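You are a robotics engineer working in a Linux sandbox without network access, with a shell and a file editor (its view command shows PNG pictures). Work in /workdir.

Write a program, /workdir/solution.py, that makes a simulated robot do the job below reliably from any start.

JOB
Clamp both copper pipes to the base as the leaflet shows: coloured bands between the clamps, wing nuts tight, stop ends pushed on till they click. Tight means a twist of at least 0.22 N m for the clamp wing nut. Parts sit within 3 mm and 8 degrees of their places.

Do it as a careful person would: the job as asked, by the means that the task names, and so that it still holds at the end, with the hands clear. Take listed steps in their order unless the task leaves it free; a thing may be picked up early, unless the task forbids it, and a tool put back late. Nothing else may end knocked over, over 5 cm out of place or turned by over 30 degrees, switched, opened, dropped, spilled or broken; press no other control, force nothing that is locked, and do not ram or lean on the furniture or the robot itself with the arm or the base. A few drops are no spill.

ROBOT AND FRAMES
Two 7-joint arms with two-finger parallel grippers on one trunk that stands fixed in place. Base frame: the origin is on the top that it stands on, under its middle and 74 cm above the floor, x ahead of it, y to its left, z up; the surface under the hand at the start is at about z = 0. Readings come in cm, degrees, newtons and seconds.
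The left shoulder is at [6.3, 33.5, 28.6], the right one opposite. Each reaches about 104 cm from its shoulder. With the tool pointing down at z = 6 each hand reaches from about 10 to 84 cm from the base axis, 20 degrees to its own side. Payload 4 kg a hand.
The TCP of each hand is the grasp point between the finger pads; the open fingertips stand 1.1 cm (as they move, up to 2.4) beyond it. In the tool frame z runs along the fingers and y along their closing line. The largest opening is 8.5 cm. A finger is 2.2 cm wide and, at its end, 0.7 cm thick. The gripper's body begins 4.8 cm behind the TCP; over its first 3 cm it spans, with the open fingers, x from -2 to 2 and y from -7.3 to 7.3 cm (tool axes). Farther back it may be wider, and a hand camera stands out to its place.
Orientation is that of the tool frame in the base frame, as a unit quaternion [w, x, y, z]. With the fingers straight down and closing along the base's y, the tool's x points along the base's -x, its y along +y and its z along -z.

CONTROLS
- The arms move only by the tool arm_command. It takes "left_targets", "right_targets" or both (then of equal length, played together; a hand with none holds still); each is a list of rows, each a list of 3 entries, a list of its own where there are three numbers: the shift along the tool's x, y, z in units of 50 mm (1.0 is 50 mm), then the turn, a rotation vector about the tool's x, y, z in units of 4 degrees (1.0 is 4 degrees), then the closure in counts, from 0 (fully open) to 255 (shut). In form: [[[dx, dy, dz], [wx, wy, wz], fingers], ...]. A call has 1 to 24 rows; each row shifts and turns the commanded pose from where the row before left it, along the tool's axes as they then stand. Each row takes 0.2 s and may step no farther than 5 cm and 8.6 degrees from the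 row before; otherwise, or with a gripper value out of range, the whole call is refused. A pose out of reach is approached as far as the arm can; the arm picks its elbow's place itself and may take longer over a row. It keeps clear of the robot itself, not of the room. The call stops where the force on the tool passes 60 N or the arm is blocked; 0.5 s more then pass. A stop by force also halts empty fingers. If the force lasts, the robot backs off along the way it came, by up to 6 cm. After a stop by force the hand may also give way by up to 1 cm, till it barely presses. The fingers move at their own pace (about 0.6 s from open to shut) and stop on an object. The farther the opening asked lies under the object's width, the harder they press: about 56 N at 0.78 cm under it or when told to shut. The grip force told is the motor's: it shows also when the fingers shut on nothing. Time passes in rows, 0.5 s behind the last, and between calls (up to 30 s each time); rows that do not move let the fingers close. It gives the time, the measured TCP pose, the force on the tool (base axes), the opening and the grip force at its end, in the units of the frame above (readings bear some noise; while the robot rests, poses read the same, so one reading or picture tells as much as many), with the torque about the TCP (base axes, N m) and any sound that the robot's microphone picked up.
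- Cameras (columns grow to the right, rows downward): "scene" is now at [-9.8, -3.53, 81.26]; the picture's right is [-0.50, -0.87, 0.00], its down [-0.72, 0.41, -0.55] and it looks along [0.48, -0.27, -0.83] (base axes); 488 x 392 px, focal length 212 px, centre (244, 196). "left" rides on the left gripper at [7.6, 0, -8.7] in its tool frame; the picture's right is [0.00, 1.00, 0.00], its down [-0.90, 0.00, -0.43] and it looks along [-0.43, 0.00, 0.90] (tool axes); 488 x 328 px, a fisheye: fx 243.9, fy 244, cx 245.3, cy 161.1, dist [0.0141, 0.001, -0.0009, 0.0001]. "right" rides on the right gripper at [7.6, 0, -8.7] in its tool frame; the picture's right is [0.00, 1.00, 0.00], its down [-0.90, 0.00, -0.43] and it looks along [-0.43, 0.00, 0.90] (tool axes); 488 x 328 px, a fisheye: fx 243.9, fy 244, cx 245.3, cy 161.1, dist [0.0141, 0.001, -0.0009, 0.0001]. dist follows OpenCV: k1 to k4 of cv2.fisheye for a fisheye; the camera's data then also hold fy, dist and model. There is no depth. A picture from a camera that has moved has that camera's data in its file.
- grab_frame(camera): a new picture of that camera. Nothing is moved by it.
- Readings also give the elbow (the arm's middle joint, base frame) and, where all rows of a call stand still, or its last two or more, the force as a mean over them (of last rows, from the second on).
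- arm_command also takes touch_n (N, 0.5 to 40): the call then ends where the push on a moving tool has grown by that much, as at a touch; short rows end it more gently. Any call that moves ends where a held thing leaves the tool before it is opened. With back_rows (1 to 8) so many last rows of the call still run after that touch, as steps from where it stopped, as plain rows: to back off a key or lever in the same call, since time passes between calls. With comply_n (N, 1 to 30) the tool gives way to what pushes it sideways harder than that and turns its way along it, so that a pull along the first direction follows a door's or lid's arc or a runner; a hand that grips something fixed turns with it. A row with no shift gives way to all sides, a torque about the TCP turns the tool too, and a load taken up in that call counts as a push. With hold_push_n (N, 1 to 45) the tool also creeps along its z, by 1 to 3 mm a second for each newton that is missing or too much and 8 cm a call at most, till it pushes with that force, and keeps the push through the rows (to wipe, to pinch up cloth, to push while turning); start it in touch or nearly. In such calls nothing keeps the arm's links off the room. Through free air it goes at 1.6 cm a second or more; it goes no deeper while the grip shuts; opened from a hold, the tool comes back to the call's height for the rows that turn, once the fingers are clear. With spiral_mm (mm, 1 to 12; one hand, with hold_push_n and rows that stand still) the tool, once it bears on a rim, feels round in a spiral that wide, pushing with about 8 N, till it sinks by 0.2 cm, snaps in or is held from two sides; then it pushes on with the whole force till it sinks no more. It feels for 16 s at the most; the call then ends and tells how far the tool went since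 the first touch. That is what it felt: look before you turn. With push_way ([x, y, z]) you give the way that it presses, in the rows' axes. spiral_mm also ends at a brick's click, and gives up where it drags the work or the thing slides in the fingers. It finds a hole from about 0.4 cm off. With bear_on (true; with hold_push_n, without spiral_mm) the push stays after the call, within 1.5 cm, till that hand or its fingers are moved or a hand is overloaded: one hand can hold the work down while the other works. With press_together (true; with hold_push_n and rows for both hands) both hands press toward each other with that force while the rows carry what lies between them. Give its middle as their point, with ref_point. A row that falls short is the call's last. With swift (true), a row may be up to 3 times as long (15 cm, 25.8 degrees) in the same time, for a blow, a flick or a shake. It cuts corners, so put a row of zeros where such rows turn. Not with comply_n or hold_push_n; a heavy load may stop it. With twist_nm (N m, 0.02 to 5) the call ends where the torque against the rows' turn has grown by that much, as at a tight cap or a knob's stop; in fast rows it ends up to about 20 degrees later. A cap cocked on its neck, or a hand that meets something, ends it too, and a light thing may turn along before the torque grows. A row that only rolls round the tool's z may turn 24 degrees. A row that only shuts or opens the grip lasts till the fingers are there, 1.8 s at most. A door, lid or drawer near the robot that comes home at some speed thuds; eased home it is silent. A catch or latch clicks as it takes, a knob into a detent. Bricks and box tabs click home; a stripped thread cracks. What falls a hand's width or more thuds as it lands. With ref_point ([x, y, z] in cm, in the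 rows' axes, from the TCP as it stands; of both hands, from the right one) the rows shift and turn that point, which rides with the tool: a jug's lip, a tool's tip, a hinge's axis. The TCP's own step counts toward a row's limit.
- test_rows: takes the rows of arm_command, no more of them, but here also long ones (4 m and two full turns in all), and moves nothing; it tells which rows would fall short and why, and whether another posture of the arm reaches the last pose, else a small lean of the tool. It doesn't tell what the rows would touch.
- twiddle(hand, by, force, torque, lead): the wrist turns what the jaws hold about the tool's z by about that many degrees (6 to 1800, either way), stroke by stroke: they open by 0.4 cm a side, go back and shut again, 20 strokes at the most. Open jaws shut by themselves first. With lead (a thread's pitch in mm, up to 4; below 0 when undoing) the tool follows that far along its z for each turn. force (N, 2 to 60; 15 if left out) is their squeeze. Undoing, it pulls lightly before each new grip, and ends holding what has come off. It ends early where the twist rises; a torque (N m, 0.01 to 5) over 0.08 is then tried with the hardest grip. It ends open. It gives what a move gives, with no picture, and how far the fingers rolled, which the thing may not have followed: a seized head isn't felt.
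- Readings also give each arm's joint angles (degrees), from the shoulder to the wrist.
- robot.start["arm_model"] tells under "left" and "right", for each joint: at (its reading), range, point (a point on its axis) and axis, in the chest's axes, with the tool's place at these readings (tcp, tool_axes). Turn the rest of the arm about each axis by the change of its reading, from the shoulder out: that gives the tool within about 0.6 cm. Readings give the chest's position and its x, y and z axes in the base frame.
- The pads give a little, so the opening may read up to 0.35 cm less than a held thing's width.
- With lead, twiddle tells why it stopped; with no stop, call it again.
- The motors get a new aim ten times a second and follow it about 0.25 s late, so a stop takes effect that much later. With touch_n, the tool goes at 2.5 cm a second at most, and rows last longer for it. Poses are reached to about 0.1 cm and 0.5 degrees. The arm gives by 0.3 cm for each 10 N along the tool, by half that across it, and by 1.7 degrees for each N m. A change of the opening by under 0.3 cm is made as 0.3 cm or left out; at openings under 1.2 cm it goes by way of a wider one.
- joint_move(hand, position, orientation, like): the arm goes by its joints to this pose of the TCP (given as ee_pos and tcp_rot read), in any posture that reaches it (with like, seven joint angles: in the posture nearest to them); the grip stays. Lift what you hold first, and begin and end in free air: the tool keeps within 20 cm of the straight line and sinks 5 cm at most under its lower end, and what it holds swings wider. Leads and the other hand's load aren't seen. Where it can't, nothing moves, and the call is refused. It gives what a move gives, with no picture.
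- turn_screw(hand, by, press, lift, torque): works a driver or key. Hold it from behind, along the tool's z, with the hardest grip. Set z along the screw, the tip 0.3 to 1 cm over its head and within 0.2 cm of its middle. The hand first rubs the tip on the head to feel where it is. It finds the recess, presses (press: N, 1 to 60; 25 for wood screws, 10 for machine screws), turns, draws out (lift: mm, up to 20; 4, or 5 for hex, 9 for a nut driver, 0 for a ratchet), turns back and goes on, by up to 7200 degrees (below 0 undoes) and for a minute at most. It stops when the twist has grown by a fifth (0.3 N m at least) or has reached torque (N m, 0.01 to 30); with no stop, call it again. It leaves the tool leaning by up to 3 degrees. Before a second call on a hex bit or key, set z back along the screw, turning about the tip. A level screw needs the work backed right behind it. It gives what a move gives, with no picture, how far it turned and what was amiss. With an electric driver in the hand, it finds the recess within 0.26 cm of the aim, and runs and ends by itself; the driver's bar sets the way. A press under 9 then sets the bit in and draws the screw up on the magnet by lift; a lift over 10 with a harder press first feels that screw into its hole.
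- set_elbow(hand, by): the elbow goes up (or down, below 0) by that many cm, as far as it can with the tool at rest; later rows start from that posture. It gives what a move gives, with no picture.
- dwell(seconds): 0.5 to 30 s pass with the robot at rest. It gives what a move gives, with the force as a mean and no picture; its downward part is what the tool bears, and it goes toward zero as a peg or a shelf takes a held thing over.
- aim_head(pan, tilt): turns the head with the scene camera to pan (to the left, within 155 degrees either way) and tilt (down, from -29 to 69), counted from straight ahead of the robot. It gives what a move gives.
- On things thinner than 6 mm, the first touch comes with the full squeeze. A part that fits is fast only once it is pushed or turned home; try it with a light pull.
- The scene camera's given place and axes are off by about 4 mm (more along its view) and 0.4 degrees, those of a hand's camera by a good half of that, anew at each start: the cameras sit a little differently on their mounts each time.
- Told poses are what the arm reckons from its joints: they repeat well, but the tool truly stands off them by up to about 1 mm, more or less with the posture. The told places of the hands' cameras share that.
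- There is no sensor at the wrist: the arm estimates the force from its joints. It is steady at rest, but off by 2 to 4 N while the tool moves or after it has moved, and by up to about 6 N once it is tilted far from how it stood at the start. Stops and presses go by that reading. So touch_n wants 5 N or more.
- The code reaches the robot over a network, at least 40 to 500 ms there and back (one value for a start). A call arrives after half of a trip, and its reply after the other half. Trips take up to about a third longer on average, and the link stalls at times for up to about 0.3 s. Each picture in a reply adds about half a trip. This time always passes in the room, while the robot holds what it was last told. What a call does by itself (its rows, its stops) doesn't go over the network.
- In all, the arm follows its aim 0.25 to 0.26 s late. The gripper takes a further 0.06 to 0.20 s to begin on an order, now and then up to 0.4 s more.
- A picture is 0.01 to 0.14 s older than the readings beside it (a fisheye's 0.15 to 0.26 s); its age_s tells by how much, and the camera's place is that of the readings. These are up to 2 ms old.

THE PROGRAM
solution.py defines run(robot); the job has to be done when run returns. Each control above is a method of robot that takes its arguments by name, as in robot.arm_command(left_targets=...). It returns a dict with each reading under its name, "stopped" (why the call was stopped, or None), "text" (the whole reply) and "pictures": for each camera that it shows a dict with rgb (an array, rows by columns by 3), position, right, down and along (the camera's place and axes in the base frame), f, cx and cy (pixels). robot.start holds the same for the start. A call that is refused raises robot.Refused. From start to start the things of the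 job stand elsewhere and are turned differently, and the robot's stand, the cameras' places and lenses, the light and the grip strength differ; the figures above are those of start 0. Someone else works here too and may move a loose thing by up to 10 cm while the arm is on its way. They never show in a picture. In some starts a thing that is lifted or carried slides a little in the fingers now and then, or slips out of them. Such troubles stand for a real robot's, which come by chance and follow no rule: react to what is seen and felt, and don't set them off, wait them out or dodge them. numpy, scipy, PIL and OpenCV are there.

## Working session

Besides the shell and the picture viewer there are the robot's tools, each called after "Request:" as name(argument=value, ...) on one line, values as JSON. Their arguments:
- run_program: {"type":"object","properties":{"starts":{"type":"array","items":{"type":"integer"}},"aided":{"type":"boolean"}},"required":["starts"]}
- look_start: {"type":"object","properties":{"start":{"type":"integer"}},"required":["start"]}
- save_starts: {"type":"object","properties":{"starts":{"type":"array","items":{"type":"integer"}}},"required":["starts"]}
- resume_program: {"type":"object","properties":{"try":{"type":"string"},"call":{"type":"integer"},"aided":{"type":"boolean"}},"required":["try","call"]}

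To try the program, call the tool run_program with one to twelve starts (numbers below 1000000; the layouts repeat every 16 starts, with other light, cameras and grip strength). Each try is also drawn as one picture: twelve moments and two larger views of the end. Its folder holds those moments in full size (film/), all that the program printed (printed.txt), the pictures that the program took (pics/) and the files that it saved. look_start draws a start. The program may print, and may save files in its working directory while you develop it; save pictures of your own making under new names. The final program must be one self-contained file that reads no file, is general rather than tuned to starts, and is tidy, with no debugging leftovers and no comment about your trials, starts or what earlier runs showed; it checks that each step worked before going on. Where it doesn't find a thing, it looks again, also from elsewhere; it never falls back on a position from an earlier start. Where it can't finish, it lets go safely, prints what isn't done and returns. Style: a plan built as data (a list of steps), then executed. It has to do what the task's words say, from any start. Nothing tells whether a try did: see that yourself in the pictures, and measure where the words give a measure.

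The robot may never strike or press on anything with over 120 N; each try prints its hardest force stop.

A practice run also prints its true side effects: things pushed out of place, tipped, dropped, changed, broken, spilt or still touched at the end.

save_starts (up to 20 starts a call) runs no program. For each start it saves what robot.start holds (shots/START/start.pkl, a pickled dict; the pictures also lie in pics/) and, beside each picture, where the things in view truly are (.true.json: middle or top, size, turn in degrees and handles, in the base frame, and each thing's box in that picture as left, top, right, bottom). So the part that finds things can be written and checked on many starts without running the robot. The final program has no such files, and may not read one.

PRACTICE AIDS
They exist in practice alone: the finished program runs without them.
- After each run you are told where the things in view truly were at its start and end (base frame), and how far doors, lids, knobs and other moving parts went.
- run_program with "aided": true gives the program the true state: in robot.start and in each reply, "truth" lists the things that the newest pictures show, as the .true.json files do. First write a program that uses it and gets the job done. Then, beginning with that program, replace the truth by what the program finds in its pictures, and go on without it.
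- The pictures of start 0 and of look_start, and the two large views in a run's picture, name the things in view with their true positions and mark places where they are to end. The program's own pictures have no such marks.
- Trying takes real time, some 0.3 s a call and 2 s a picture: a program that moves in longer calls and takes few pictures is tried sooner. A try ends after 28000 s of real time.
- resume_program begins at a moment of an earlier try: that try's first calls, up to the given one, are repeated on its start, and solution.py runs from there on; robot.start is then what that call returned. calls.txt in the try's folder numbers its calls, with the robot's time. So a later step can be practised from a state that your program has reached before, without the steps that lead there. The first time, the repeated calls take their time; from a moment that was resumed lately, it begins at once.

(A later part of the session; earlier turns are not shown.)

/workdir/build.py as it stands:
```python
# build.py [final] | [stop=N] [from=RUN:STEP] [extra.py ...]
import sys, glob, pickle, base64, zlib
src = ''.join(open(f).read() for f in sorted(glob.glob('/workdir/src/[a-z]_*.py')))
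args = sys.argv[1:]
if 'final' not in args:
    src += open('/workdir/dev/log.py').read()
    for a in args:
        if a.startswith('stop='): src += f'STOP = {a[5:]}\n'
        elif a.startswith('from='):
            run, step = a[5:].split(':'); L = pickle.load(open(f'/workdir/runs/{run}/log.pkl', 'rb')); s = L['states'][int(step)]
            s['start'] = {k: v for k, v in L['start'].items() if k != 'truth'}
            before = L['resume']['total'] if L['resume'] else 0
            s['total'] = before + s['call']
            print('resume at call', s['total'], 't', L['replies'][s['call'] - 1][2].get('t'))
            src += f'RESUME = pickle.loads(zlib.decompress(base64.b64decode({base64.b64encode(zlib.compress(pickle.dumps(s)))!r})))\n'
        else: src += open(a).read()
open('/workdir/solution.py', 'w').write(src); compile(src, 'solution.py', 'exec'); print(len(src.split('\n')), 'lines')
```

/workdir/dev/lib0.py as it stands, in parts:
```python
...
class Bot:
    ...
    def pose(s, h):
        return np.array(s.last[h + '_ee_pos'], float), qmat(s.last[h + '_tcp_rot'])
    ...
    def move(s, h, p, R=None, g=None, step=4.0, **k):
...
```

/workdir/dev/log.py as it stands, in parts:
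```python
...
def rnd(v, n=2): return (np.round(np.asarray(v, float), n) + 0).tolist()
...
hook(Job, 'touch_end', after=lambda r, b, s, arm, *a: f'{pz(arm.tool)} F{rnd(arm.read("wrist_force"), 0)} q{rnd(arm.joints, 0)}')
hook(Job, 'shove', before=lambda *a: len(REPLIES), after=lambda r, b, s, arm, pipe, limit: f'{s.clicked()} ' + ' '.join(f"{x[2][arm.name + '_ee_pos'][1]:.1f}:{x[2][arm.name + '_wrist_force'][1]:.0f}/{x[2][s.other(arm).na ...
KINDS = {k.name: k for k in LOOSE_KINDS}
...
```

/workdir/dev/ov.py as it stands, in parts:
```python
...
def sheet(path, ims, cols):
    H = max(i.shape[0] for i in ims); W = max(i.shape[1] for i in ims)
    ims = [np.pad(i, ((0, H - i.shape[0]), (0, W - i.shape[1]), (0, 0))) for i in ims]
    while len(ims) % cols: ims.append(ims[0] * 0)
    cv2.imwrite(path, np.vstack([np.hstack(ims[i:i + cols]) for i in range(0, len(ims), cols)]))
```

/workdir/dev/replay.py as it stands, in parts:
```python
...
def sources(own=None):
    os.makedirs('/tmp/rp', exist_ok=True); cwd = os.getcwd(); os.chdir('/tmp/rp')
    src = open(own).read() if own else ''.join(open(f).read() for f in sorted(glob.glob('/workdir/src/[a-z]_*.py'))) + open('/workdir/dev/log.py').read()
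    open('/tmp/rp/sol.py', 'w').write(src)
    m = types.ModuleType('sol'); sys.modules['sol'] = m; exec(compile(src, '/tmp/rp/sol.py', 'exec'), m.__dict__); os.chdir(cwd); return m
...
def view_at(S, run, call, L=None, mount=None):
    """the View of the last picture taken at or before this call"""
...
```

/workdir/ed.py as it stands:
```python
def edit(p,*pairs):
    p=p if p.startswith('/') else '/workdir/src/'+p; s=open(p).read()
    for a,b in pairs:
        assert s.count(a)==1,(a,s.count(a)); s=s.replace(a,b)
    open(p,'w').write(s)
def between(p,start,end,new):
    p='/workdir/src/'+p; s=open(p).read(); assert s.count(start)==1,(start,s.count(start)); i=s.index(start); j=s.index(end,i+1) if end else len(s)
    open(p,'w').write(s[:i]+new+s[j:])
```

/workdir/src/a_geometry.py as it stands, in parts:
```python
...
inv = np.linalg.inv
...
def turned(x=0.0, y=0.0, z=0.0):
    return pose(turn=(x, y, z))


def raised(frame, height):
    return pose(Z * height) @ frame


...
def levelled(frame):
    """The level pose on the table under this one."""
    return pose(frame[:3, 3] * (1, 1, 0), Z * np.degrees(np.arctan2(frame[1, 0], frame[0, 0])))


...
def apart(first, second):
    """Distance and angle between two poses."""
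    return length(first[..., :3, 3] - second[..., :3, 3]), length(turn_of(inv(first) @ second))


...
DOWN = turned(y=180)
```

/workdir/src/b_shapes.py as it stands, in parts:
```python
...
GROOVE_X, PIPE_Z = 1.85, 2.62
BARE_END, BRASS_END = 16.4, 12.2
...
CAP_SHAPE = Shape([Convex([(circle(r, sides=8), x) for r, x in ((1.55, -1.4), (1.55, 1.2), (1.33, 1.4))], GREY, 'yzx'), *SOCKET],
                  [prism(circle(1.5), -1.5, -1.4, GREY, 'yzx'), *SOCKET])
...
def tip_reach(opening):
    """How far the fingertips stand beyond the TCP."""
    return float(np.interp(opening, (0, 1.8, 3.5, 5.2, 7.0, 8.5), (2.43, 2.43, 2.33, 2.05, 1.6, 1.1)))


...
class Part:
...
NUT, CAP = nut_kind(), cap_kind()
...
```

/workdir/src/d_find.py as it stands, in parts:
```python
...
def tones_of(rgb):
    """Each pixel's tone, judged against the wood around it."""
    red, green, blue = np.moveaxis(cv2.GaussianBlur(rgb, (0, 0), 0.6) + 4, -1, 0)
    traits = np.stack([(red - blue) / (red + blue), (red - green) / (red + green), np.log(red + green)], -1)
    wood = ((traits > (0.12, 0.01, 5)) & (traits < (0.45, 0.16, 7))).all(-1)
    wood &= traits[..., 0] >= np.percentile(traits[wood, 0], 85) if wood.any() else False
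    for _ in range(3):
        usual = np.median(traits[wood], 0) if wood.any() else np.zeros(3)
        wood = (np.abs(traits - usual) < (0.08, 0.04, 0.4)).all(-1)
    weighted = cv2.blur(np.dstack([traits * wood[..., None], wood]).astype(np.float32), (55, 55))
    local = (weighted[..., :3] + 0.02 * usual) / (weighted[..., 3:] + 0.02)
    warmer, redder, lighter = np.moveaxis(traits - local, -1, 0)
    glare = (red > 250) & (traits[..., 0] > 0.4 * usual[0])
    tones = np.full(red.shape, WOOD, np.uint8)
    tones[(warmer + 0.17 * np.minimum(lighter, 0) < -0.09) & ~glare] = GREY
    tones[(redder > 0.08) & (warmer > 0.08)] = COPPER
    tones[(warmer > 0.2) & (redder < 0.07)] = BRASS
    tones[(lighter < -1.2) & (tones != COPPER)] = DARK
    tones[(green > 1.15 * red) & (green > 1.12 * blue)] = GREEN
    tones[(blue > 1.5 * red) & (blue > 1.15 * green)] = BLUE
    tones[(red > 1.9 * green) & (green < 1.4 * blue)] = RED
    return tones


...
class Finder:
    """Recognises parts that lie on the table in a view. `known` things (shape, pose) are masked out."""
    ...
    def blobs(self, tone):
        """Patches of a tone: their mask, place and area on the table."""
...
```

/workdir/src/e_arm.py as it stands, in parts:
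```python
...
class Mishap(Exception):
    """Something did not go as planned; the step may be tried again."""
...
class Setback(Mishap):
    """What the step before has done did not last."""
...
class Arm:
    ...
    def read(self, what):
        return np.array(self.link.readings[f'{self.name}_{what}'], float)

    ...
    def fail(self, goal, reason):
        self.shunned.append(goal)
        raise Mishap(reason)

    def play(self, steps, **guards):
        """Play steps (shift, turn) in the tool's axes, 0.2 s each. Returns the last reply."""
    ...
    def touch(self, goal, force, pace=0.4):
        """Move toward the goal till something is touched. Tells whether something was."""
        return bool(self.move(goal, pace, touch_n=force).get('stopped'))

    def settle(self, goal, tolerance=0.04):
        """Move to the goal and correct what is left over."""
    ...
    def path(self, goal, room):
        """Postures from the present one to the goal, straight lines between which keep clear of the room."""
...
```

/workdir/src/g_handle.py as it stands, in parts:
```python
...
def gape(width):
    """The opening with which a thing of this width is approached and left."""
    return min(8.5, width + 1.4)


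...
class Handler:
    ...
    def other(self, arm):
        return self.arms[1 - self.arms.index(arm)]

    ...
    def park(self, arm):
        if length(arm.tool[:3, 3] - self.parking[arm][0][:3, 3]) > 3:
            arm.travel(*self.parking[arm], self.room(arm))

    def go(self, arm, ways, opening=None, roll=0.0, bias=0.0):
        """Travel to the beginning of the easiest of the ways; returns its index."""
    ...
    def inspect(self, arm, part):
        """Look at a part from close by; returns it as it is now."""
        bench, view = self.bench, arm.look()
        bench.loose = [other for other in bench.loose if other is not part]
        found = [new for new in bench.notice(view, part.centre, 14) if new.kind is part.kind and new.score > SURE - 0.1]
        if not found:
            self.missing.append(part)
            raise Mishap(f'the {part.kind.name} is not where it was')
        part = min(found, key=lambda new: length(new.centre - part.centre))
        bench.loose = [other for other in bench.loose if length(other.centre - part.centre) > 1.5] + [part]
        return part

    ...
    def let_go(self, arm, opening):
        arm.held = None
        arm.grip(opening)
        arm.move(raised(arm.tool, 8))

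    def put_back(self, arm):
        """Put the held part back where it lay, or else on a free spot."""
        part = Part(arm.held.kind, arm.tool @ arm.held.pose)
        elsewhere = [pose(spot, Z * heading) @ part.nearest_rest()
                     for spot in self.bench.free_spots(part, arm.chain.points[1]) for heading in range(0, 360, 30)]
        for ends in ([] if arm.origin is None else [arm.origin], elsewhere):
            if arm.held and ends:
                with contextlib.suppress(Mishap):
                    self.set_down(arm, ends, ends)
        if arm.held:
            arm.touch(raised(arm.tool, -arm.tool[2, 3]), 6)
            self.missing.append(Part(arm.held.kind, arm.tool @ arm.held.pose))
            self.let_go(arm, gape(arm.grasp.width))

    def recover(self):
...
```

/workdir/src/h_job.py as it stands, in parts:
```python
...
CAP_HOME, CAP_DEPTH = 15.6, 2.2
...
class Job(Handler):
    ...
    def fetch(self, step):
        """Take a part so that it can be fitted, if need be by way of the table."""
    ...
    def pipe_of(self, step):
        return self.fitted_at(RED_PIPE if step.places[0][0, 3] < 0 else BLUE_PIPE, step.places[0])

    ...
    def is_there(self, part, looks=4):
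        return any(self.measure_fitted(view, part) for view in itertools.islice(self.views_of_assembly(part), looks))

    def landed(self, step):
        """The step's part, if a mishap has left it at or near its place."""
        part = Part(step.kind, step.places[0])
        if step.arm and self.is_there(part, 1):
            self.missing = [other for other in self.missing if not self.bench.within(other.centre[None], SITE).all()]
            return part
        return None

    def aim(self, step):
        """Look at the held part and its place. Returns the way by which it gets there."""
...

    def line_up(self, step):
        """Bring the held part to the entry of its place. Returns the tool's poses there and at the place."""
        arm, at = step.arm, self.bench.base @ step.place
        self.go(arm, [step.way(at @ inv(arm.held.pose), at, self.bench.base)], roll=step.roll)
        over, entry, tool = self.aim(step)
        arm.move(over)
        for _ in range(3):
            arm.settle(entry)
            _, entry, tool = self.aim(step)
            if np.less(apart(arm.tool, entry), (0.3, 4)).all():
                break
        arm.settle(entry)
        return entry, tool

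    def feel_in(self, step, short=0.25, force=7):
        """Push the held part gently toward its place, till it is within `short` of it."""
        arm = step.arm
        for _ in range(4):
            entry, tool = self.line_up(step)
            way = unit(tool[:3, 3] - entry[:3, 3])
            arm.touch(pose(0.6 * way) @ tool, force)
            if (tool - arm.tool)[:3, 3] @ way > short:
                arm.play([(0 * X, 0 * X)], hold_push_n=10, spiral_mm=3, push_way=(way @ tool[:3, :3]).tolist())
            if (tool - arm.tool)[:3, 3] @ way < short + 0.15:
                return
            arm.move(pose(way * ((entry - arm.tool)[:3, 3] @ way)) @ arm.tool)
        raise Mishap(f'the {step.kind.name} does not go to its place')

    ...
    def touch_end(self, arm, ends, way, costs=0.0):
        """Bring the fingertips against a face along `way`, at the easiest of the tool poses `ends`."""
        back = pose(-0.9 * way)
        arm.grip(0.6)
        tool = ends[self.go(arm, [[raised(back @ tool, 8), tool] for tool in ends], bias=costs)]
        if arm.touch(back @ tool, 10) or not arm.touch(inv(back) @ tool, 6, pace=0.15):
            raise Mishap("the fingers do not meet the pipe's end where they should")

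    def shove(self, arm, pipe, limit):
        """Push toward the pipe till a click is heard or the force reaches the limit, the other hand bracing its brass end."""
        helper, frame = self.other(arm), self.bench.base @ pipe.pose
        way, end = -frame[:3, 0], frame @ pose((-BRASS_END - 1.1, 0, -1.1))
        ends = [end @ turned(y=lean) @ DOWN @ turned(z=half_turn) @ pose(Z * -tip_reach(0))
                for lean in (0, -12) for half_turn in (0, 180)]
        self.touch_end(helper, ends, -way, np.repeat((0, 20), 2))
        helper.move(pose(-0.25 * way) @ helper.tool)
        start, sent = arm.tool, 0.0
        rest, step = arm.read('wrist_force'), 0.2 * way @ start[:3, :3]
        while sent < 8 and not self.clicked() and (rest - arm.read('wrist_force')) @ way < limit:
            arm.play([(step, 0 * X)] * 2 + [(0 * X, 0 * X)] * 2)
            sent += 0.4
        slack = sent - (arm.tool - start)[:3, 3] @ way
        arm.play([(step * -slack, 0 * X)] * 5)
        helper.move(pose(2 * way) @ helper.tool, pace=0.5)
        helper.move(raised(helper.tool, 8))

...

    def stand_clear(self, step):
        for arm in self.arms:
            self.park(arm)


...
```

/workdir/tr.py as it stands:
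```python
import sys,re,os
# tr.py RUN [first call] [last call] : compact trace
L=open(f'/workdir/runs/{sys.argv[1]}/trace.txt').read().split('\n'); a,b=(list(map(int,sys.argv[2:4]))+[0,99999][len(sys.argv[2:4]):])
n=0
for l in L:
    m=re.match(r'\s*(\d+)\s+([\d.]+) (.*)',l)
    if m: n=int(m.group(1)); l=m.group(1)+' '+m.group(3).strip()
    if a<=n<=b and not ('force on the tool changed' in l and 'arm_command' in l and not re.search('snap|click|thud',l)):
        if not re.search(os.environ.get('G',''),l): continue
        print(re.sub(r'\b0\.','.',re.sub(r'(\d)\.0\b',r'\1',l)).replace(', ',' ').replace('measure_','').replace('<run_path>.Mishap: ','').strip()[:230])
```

View /tmp/m.png

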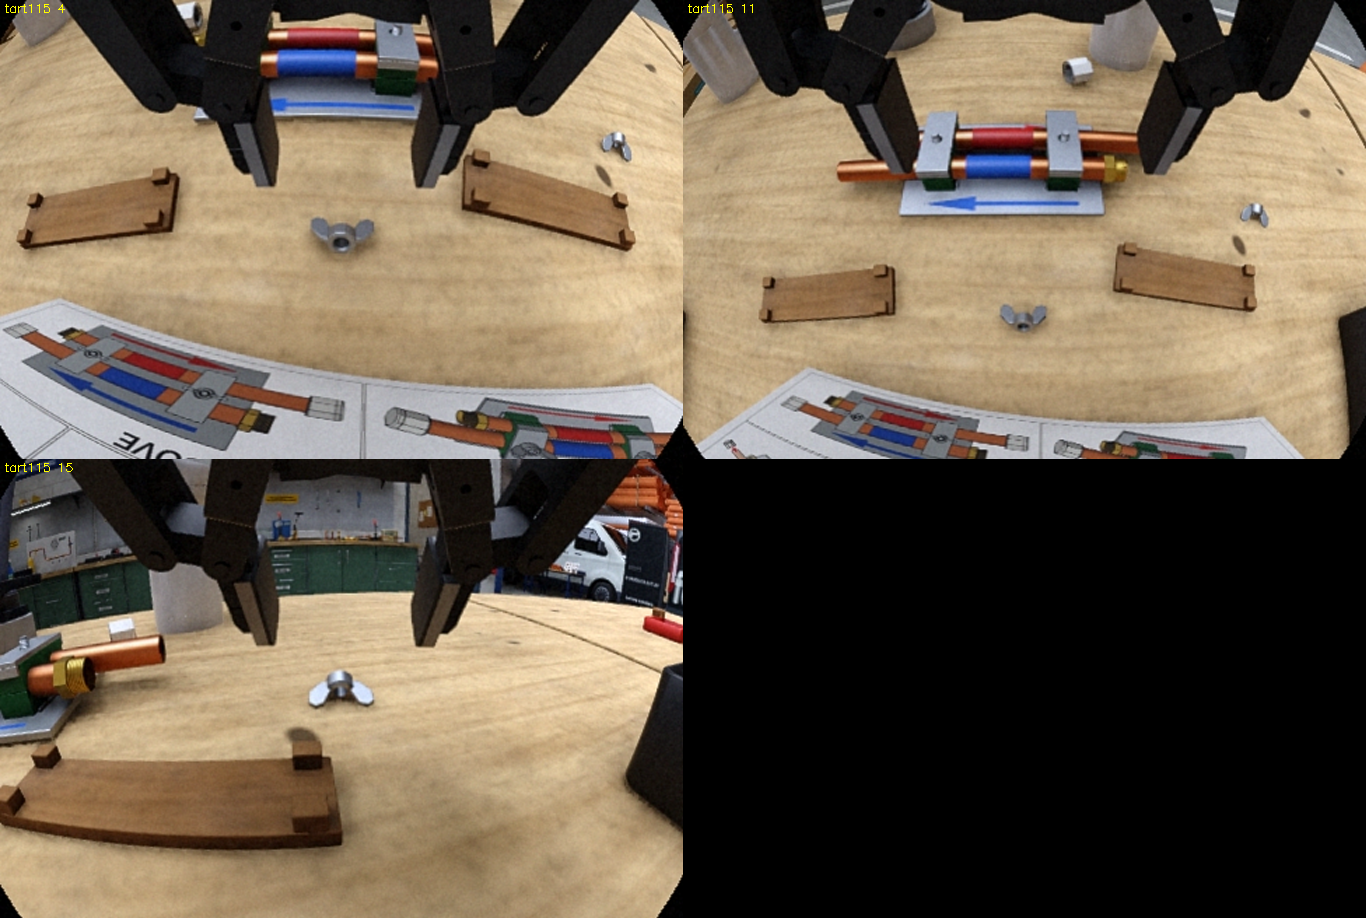

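```bash
cd /workdir; cat > dev/t19.py <<'E'
import sys; sys.path.insert(0,'/workdir/dev')
from t9 import *
from ov import sheet
S=sources(); ims=[]
PAL=np.array([(150,190,220),(128,128,128),(0,160,0),(0,0,255),(255,0,0),(0,110,220),(0,220,255),(0,0,0)],np.uint8)
for a in sys.argv[1:]:
    run,call=a.split(':'); v=view_at(S,run,int(call)); t=S.tones_of(v.rgb)
    ims+= [v.rgb[::-1,::-1,::-1].astype(np.uint8),PAL[t][::-1,::-1]]
    F=S.Finder(v)
    print(a,[(S.rnd(p,0),round(float(ar),1)) for b,p,ar in F.blobs(S.GREY)][:12])
sheet('/tmp/m.png',ims,2)
E
python3 dev/t19.py 034_start115:5 034_start115:16
```

```text
034_start115:5 [([46.0, 18.0, 1.0], 689.2), ([31.0, 18.0, 1.0], 19.9), ([24.0, 24.0, 1.0], 28.6), ([22.0, 13.0, 1.0], 1.3)]
034_start115:16 [([39.0, 44.0, 1.0], 651.6), ([40.0, 41.0, 1.0], 0.1), ([-26.0, 52.0, 1.0], 20.9), ([-7836.0, 2879.0, 745.0], 4890375.1)]
```

View /tmp/m.png

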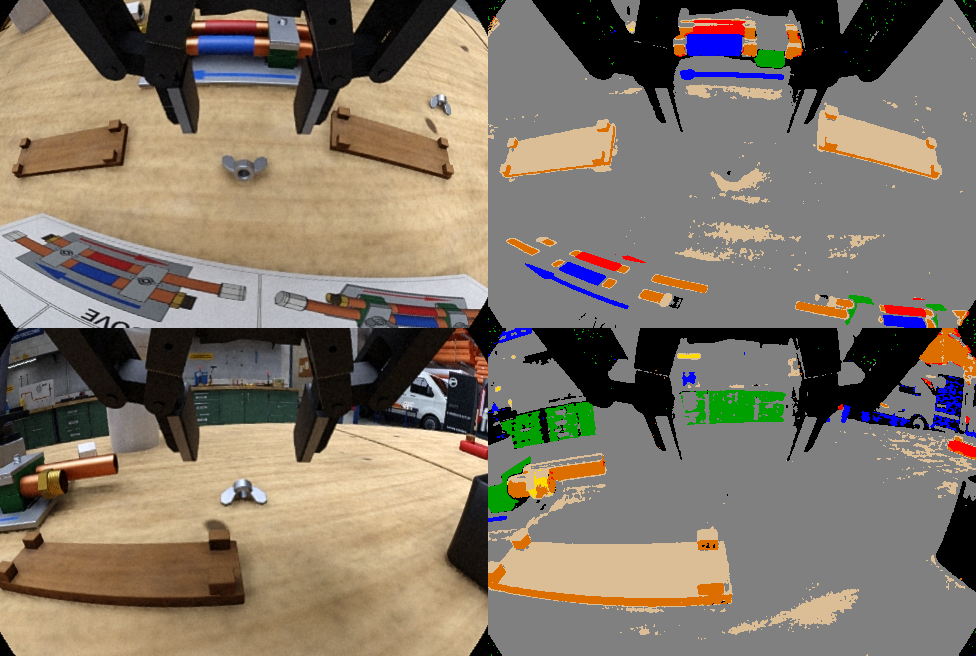

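```bash
cd /workdir; ls pics v | head -20; ls shots/0/pics; cat > dev/t20.py <<'E'
import sys,glob,cv2,numpy as np
F=sorted(glob.glob('/workdir/runs/034*/pics/*.png'))+sorted(glob.glob('/workdir/shots/*/pics/*left.png'))[:16]
def traits(f):
    rgb=cv2.imread(f)[...,::-1].astype(np.float32)
    r,g,b=np.moveaxis(cv2.GaussianBlur(rgb,(0,0),0.6)+4,-1,0)
    return np.stack([(r-b)/(r+b),(r-g)/(r+g),np.log(r+g)],-1)
for f in F:
    t=traits(f); w0=((t>(0.12,0.01,5))&(t<(0.45,0.16,7))).all(-1); out=[]
    for gate in (9,0.35):
        w=w0&(t[...,2]>np.percentile(t[w0,2],80)-gate); w&=t[...,0]>=np.percentile(t[w,0],85)
        for _ in range(3):
            u=np.median(t[w],0); w=(np.abs(t-u)<(0.08,0.04,0.4)).all(-1)
        out.append(f'{u.round(2)} {w.mean():.2f}')
    print(f[9:],out)
T=traits(F[3]); print('holder',np.median(T[60:90,280:440].reshape(-1,3),0),'table',np.median(T[100:170,50:200].reshape(-1,3),0))
T=traits(F[0]); print('leaflet',np.median(T[5:30,100:170].reshape(-1,3),0))
E
python3 dev/t20.py
```

```text
pics:

v:
a.png
all0.png
all1.png
b.png
000_left.json
000_left.png
000_left.true.json
000_right.json
000_right.png
000_right.true.json
000_scene.json
000_scene.png
000_scene.true.json
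runs/034_start115/pics/382_left.png ['[0.19 0.07 5.98] 0.46', '[0.19 0.07 5.98] 0.46']
runs/034_start115/pics/386_left.png ['[0.32 0.14 5.58] 0.05', '[0.19 0.07 5.91] 0.51']
runs/034_start115/pics/393_left.png ['[0.19 0.07 5.9 ] 0.59', '[0.19 0.07 5.9 ] 0.59']
runs/034_start115/pics/398_left.png ['[0.34 0.15 5.48] 0.07', '[0.19 0.07 5.93] 0.49']
shots/0/pics/000_left.png ['[0.3  0.1  5.94] 0.42', '[0.3  0.1  5.94] 0.42']
shots/1/pics/000_left.png ['[0.25 0.09 6.1 ] 0.52', '[0.25 0.09 6.1 ] 0.52']
shots/10/pics/000_left.png ['[0.21 0.08 6.05] 0.50', '[0.21 0.08 6.05] 0.50']
shots/11/pics/000_left.png ['[0.21 0.06 6.08] 0.46', '[0.21 0.06 6.08] 0.46']
shots/12/pics/000_left.png ['[0.22 0.07 5.99] 0.48', '[0.22 0.07 5.99] 0.48']
shots/13/pics/000_left.png ['[0.29 0.11 6.14] 0.29', '[0.29 0.11 6.14] 0.29']
shots/14/pics/000_left.png ['[0.22 0.08 5.94] 0.37', '[0.22 0.08 5.94] 0.37']
shots/15/pics/000_left.png ['[0.24 0.08 5.98] 0.53', '[0.24 0.08 5.98] 0.53']
shots/2/pics/000_left.png ['[0.28 0.09 6.01] 0.45', '[0.28 0.09 6.01] 0.45']
shots/3/pics/000_left.png ['[0.28 0.09 5.91] 0.47', '[0.28 0.09 5.91] 0.47']
shots/4/pics/000_left.png ['[0.24 0.08 6.05] 0.37', '[0.24 0.08 6.05] 0.37']
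shots/5/pics/000_left.png ['[0.27 0.09 6.05] 0.49', '[0.27 0.09 6.05] 0.49']
shots/6/pics/000_left.png ['[0.26 0.11 6.13] 0.53', '[0.26 0.11 6.13] 0.53']
shots/7/pics/000_left.png ['[0.27 0.1  6.12] 0.36', '[0.27 0.1  6.12] 0.36']
shots/8/pics/000_left.png ['[0.28 0.11 6.  ] 0.33', '[0.28 0.11 6.  ] 0.33']
shots/9/pics/000_left.png ['[0.27 0.11 6.06] 0.54', '[0.27 0.11 6.06] 0.54']
holder [0.34633642 0.15286529 5.4732766 ] table [0.1854894  0.06602303 5.996423  ]
leaflet [0.19676495 0.06931628 5.920521  ]
```

```bash
cd /workdir; python3 - <<'E'
from ed import *
edit('d_find.py',
('''    """Each pixel's tone, judged against the wood around it."""''','''    """Each pixel's tone, judged against the table's wood around it: the warmest of what is light in the picture."""'''),
('''    wood &= traits[..., 0] >= np.percentile(traits[wood, 0], 85) if wood.any() else False
''','''    if wood.any():
        wood &= traits[..., 2] >= np.percentile(traits[wood, 2], 80) - 0.3
        wood &= traits[..., 0] >= np.percentile(traits[wood, 0], 85)
'''))
edit('g_handle.py',
('''            raise Mishap(f'the {part.kind.name} is not where it was')''','''            arm.fail(arm.tool, f'the {part.kind.name} is not seen where it was')'''),
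('''                    self.let_go(arm, gape(arm.grasp.width))
                arm.lift''','''                    self.give_up(arm)
                arm.lift'''),
('''            self.missing.append(Part(arm.held.kind, arm.tool @ arm.held.pose))
            self.let_go(arm, gape(arm.grasp.width))
''','''            self.give_up(arm)

    def give_up(self, arm):
        """Leave the held part where it is; it will be looked for later."""
        self.missing.append(Part(arm.held.kind, arm.tool @ arm.held.pose))
        self.let_go(arm, gape(arm.grasp.width))
'''))
edit('h_job.py',
('if step.arm and self.is_there(part, 1):','if step.arm and self.is_there(part):'))
between('h_job.py','    def line_up(','    def feel_in(','''    def bring_over(self, step):
        at = self.bench.base @ step.place
        self.go(step.arm, [step.way(at @ inv(step.arm.held.pose), at, self.bench.base)], roll=step.roll)

    def line_up(self, step):
        """Bring the held part to the entry of its place. Returns the tool's poses there and at the place."""
        arm = step.arm
        self.bring_over(step)
        over, entry, tool = self.aim(step)
        arm.move(over)
        if arm.touch(entry, 12, pace=0.5):
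            raise Mishap(f'something is in the way of the {step.kind.name}')
        for _ in range(3):
            arm.settle(entry)
            _, entry, tool = self.aim(step)
            if np.less(apart(arm.tool, entry), (0.3, 4)).all():
                break
        arm.settle(entry)
        return entry, tool

''')
between('h_job.py','    def shove(','    def stand_clear','''    @contextlib.contextmanager
    def braced(self, pipe, helper):
        """The helper's fingertips stand against the pipe's brass end meanwhile, or the base would slide away."""
        frame = self.bench.base @ pipe.pose
        end = frame @ pose((-BRASS_END - 1.1, 0, -1.1))
        ends = [end @ turned(y=lean) @ DOWN @ turned(z=half_turn) @ pose(Z * -tip_reach(0))
                for lean in (0, -12) for half_turn in (0, 180)]
        self.touch_end(helper, ends, frame[:3, 0], np.repeat((0, 20), 2))
        try:
            yield
        finally:
            self.leave_end(helper, frame[:3, 0])

    def shove(self, arm, way, limit):
        """Push along `way` till a click is heard or the force reaches the limit; then ease off."""
        start, sent = arm.tool, 0.0
        rest, step = arm.read('wrist_force'), 0.2 * way @ start[:3, :3]
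        while sent < 8 and not self.clicked() and (rest - arm.read('wrist_force')) @ way < limit:
            arm.play([(step, 0 * X)] * 2 + [(0 * X, 0 * X)] * 2)
            sent += 0.4
        slack = sent - (arm.tool - start)[:3, 3] @ way
        arm.play([(step * -slack, 0 * X)] * 5)

    def clicked(self):
        return 'snap' in self.link.heard or 'click' in self.link.heard

    def push_on(self, step):
        """Set a stop end on its pipe and push it on as far as an upright hand can."""
        if self.landed(step):
            return
        pipe = self.pipe_of(step)
        self.fetch(step)
        self.bring_over(step)
        self.link.heard = ''
        with self.braced(pipe, self.other(step.arm)):
            self.feel_in(step, CAP_DEPTH - 0.3, force=8)
            try:
                self.shove(step.arm, -(self.bench.base @ pipe.pose)[:3, 0], 30)
            finally:
                self.let_go(step.arm, step.gape)

    def press_home(self, step):
        """See that a stop end is home on its pipe; one that has not clicked is pressed on with the fingertips."""
        bench, pipe = self.bench, self.pipe_of(step)
        for pressed in range(3):
            cap = Part(CAP, pipe.pose @ pose(X * CAP_HOME))
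            if not self.is_there(cap):
                self.missing.append(Part(CAP, bench.base @ cap.pose))
                raise Setback('the stop end is not on its pipe')
            short = (inv(pipe.pose) @ cap.pose)[0, 3] - CAP_HOME
            if short < (0.6 if self.clicked() else 0.25 if pressed else -np.inf):
                bench.fitted.append(cap)
                return
            face = raised(levelled(bench.base @ pipe.pose), PIPE_Z) @ pose(X * (CAP_HOME + short + CAP_SHAPE.high[0]))
            arm, way = max(self.arms, key=lambda arm: arm.side * face[1, 0]), -face[:3, 0]
            self.park(arm)
            with self.braced(pipe, self.other(arm)):
                ends = [face @ turned(y=lean) @ DOWN @ pose((-1.1, 0, -tip_reach(0))) for lean in (45, 35, 25)]
                self.touch_end(arm, ends, way, (0, 30, 60))
                self.shove(arm, way, 48)
                self.leave_end(arm, way)
        raise Mishap('the stop end does not click')

''')
edit('h_job.py',
('''where they should")

''','''where they should")

    def leave_end(self, arm, way):
        arm.move(pose(-1.5 * way) @ arm.tool, pace=0.5)
        arm.move(raised(arm.tool, 8))

'''))
edit('/workdir/dev/log.py',('lambda r, b, s, arm, pipe, limit:','lambda r, b, s, arm, way, limit:'))
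E
python3 dev/t19.py 034_start115:5 034_start115:16; python3 cl.py 033_start107 180 204 | cut -c1-140;  python3 tr.py 033_start107 165 204 | cut -c1-140; sh sm.sh 033 "STEP [45] |reseat|fitted" 80 | awk '/STEP 4/,/STEP 6/' | head -0; for r in 104 106 107 108 112 113 114 115; do python3 tr.py 033_start$r | awk '/STEP 4 /,/STEP 6 /' | grep fitted | cut -d' ' -f5 | tr '\n' ' '; echo; done
```

```text
034_start115:5 [([53.0, 15.0, 1.0], 161.3), ([43.0, 19.0, 1.0], 5.9), ([33.0, 45.0, 1.0], 11.3), ([34.0, 19.0, 1.0], 8.5), ([31.0, 18.0, 1.0], 19.7), ([24.0, 24.0, 1.0], 26.7), ([7.0, -28.0, 1.0], 42.0)]
034_start115:16 [([46.0, 60.0, 1.0], 54.1), ([32.0, 26.0, 1.0], 24.4), ([33.0, 45.0, 1.0], 13.7), ([-7316.0, -4006.0, 414.0], 4487977.6), ([16.0, 29.0, 1.0], 2.2), ([4.0, 23.0, 1.0], 45.1), ([3.0, 32.0, 1.0], 240.6), ([-38.0, -2.0, 1.0], 117.7), ([-3755.0, 7537.0, 342.0], 1897128.5), ([-26.0, 52.0, 1.0], 20.9), ([-188.0, 75.0, 1.0], 4781.5), ([-7803.0, 2946.0, 829.0], 4374001.9)]
180 arm l [2.08 0.02 4.25]  -> [31.08 20.39 7.84] F[1 0 0] o2.83  
181 arm l [0.05 -0.1 3.51] touch -> [31.23 21.19 4.42] F[0 0 1] o2.83  
182 arm l [-0.08 0.05 0.0]  -> [31.22 21.32 4.43] F[1 0 1] o2.83  
183 arm l [0.05 0.04 -0.02][0 1 0]  -> [31.14 21.18 4.43] F[1 0 1] o2.83  
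184 arm l [-0.08 -0.04 0.01]  -> [31.21 21.33 4.41] F[1 0 1] o2.83  
185 arm l [0.06 0.03 -0.05]  -> [31.16 21.26 4.48] F[1 0 1] o2.83  
186 arm l [0 0 0.0]  -> [31.17 21.26 4.48] F[1 0 1] o2.16  
187 arm l [-0.25 0 0.07]  -> [31.17 21.47 4.47] F[2 0 0] o2.16  
188 arm l [-0.05 0 0.0]  -> [31.17 21.54 4.48] F[2 -1 0] o2.16  
189 arm l [0 0 0.0]  -> [31.16 21.55 4.48] F[1 0 0] o2.83  
190 arm l [-2.15 0.02 -7.71]  -> [31.06 21.62 12.54] F[1 0 -1] o2.83  
193 arm l [0 0 0.0]  -> [31.08 21.63 12.46] F[1 0 -1] o2.83  
194 arm l [0.06 0 -0.03]  -> [31.1 21.53 12.5] F[1 1 -1] o2.83  
195 arm l [2.07 0.02 4.25]  -> [31.09 20.65 7.83] F[1 0 1] o2.83  
196 arm l [0 0 3.48] touch -> [31.02 21.59 4.48] F[1 -1 1] o2.83  
197 arm l [0.02 -0.06 -0.0]  -> [31.18 21.53 4.5] F[1 0 1] o2.83  
198 arm l [-0.03 0.1 0.03]  -> [31.06 21.52 4.47] F[1 0 0] o2.83  
199 arm l [0 0 0.0]  -> [31.13 21.56 4.5] F[3 1 1] o2.16  
200 arm l [0.24 0 -0.07]  -> [31.13 21.33 4.47] F[3 2 1] o2.16  
201 arm l [0 0 0.0]  -> [31.03 21.32 4.49] F[1 1 0] o2.83  
202 arm l [-2.14 0.01 -7.71]  -> [31.01 21.37 12.46] F[1 0 0] o2.83  
166 held [-.03 .03 -.02][-.2 0 .3] s0.97 at [31.02 21.92 11.44]
166 base [.06 .06 -.04][0 0 0] s0.99 at [33.01 22 -.02]
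171 held [0 .02 0][-.1 0 .1] s0.91 at [31.13 22.01 4.61]
171 base [.02 -.12 .11][0 0 .1] s0.94 at [33.03 21.87 .09]
173 feel_in [.05 -.02 -.05][0 0 0] F[1 1 0] q[40 32 3 130 23 28 31]
177 base [-.05 .15 -.06][0 0 0] s0.97 at [32.98 22.02 .03]
177 fitted True [.05 -.26 0][.3 0 .1] s0.97
188 reseat done
192 base [.01 -.2 .04][0 0 0] s0.97 at [33 21.81 .06]
192 fitted True [-.07 .24 0][.3 0 .1] s0.98
200 reseat done
204 base [.01 .15 -.03][0 0 0] s0.98 at [33 21.96 .04]
204 fitted True [-.07 -.13 0][.3 0 .2] s0.98
204 STEP 5 lay the blue pipe in the shells cpu 45
204 choose pipe [45.3 4.4 1.9] up[0 0 1] .88
-.07 -.13 
-.17 -.02 .22 -.07 
-.26 .24 -.13 -.12 
-.26 -.02 -.1 
-.04 .1 
-.06 .08 
-.1 -.09 
.08 -.13 
```

```bash
cd /workdir; ls; wc -l src/*.py; python3 build.py; wc -l solution.py; python3 -c "import ast;ast.parse(open('solution.py').read())"; free -m
```

```text
build.py
cl.py
crop.py
dev
ed.py
mont.py
pic.py
pics
runs
shots
sm.sh
solution.py
src
start0
tr.py
up.py
v
   76 src/a_geometry.py
  242 src/b_shapes.py
  169 src/c_view.py
  196 src/d_find.py
  341 src/e_arm.py
  119 src/f_bench.py
  386 src/g_handle.py
  412 src/h_job.py
 1941 total
2042 lines
2041 solution.py
               total        used        free      shared  buff/cache   available
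Mem:            3984         294        3663          13         244        3689
Swap:              0           0           0
```

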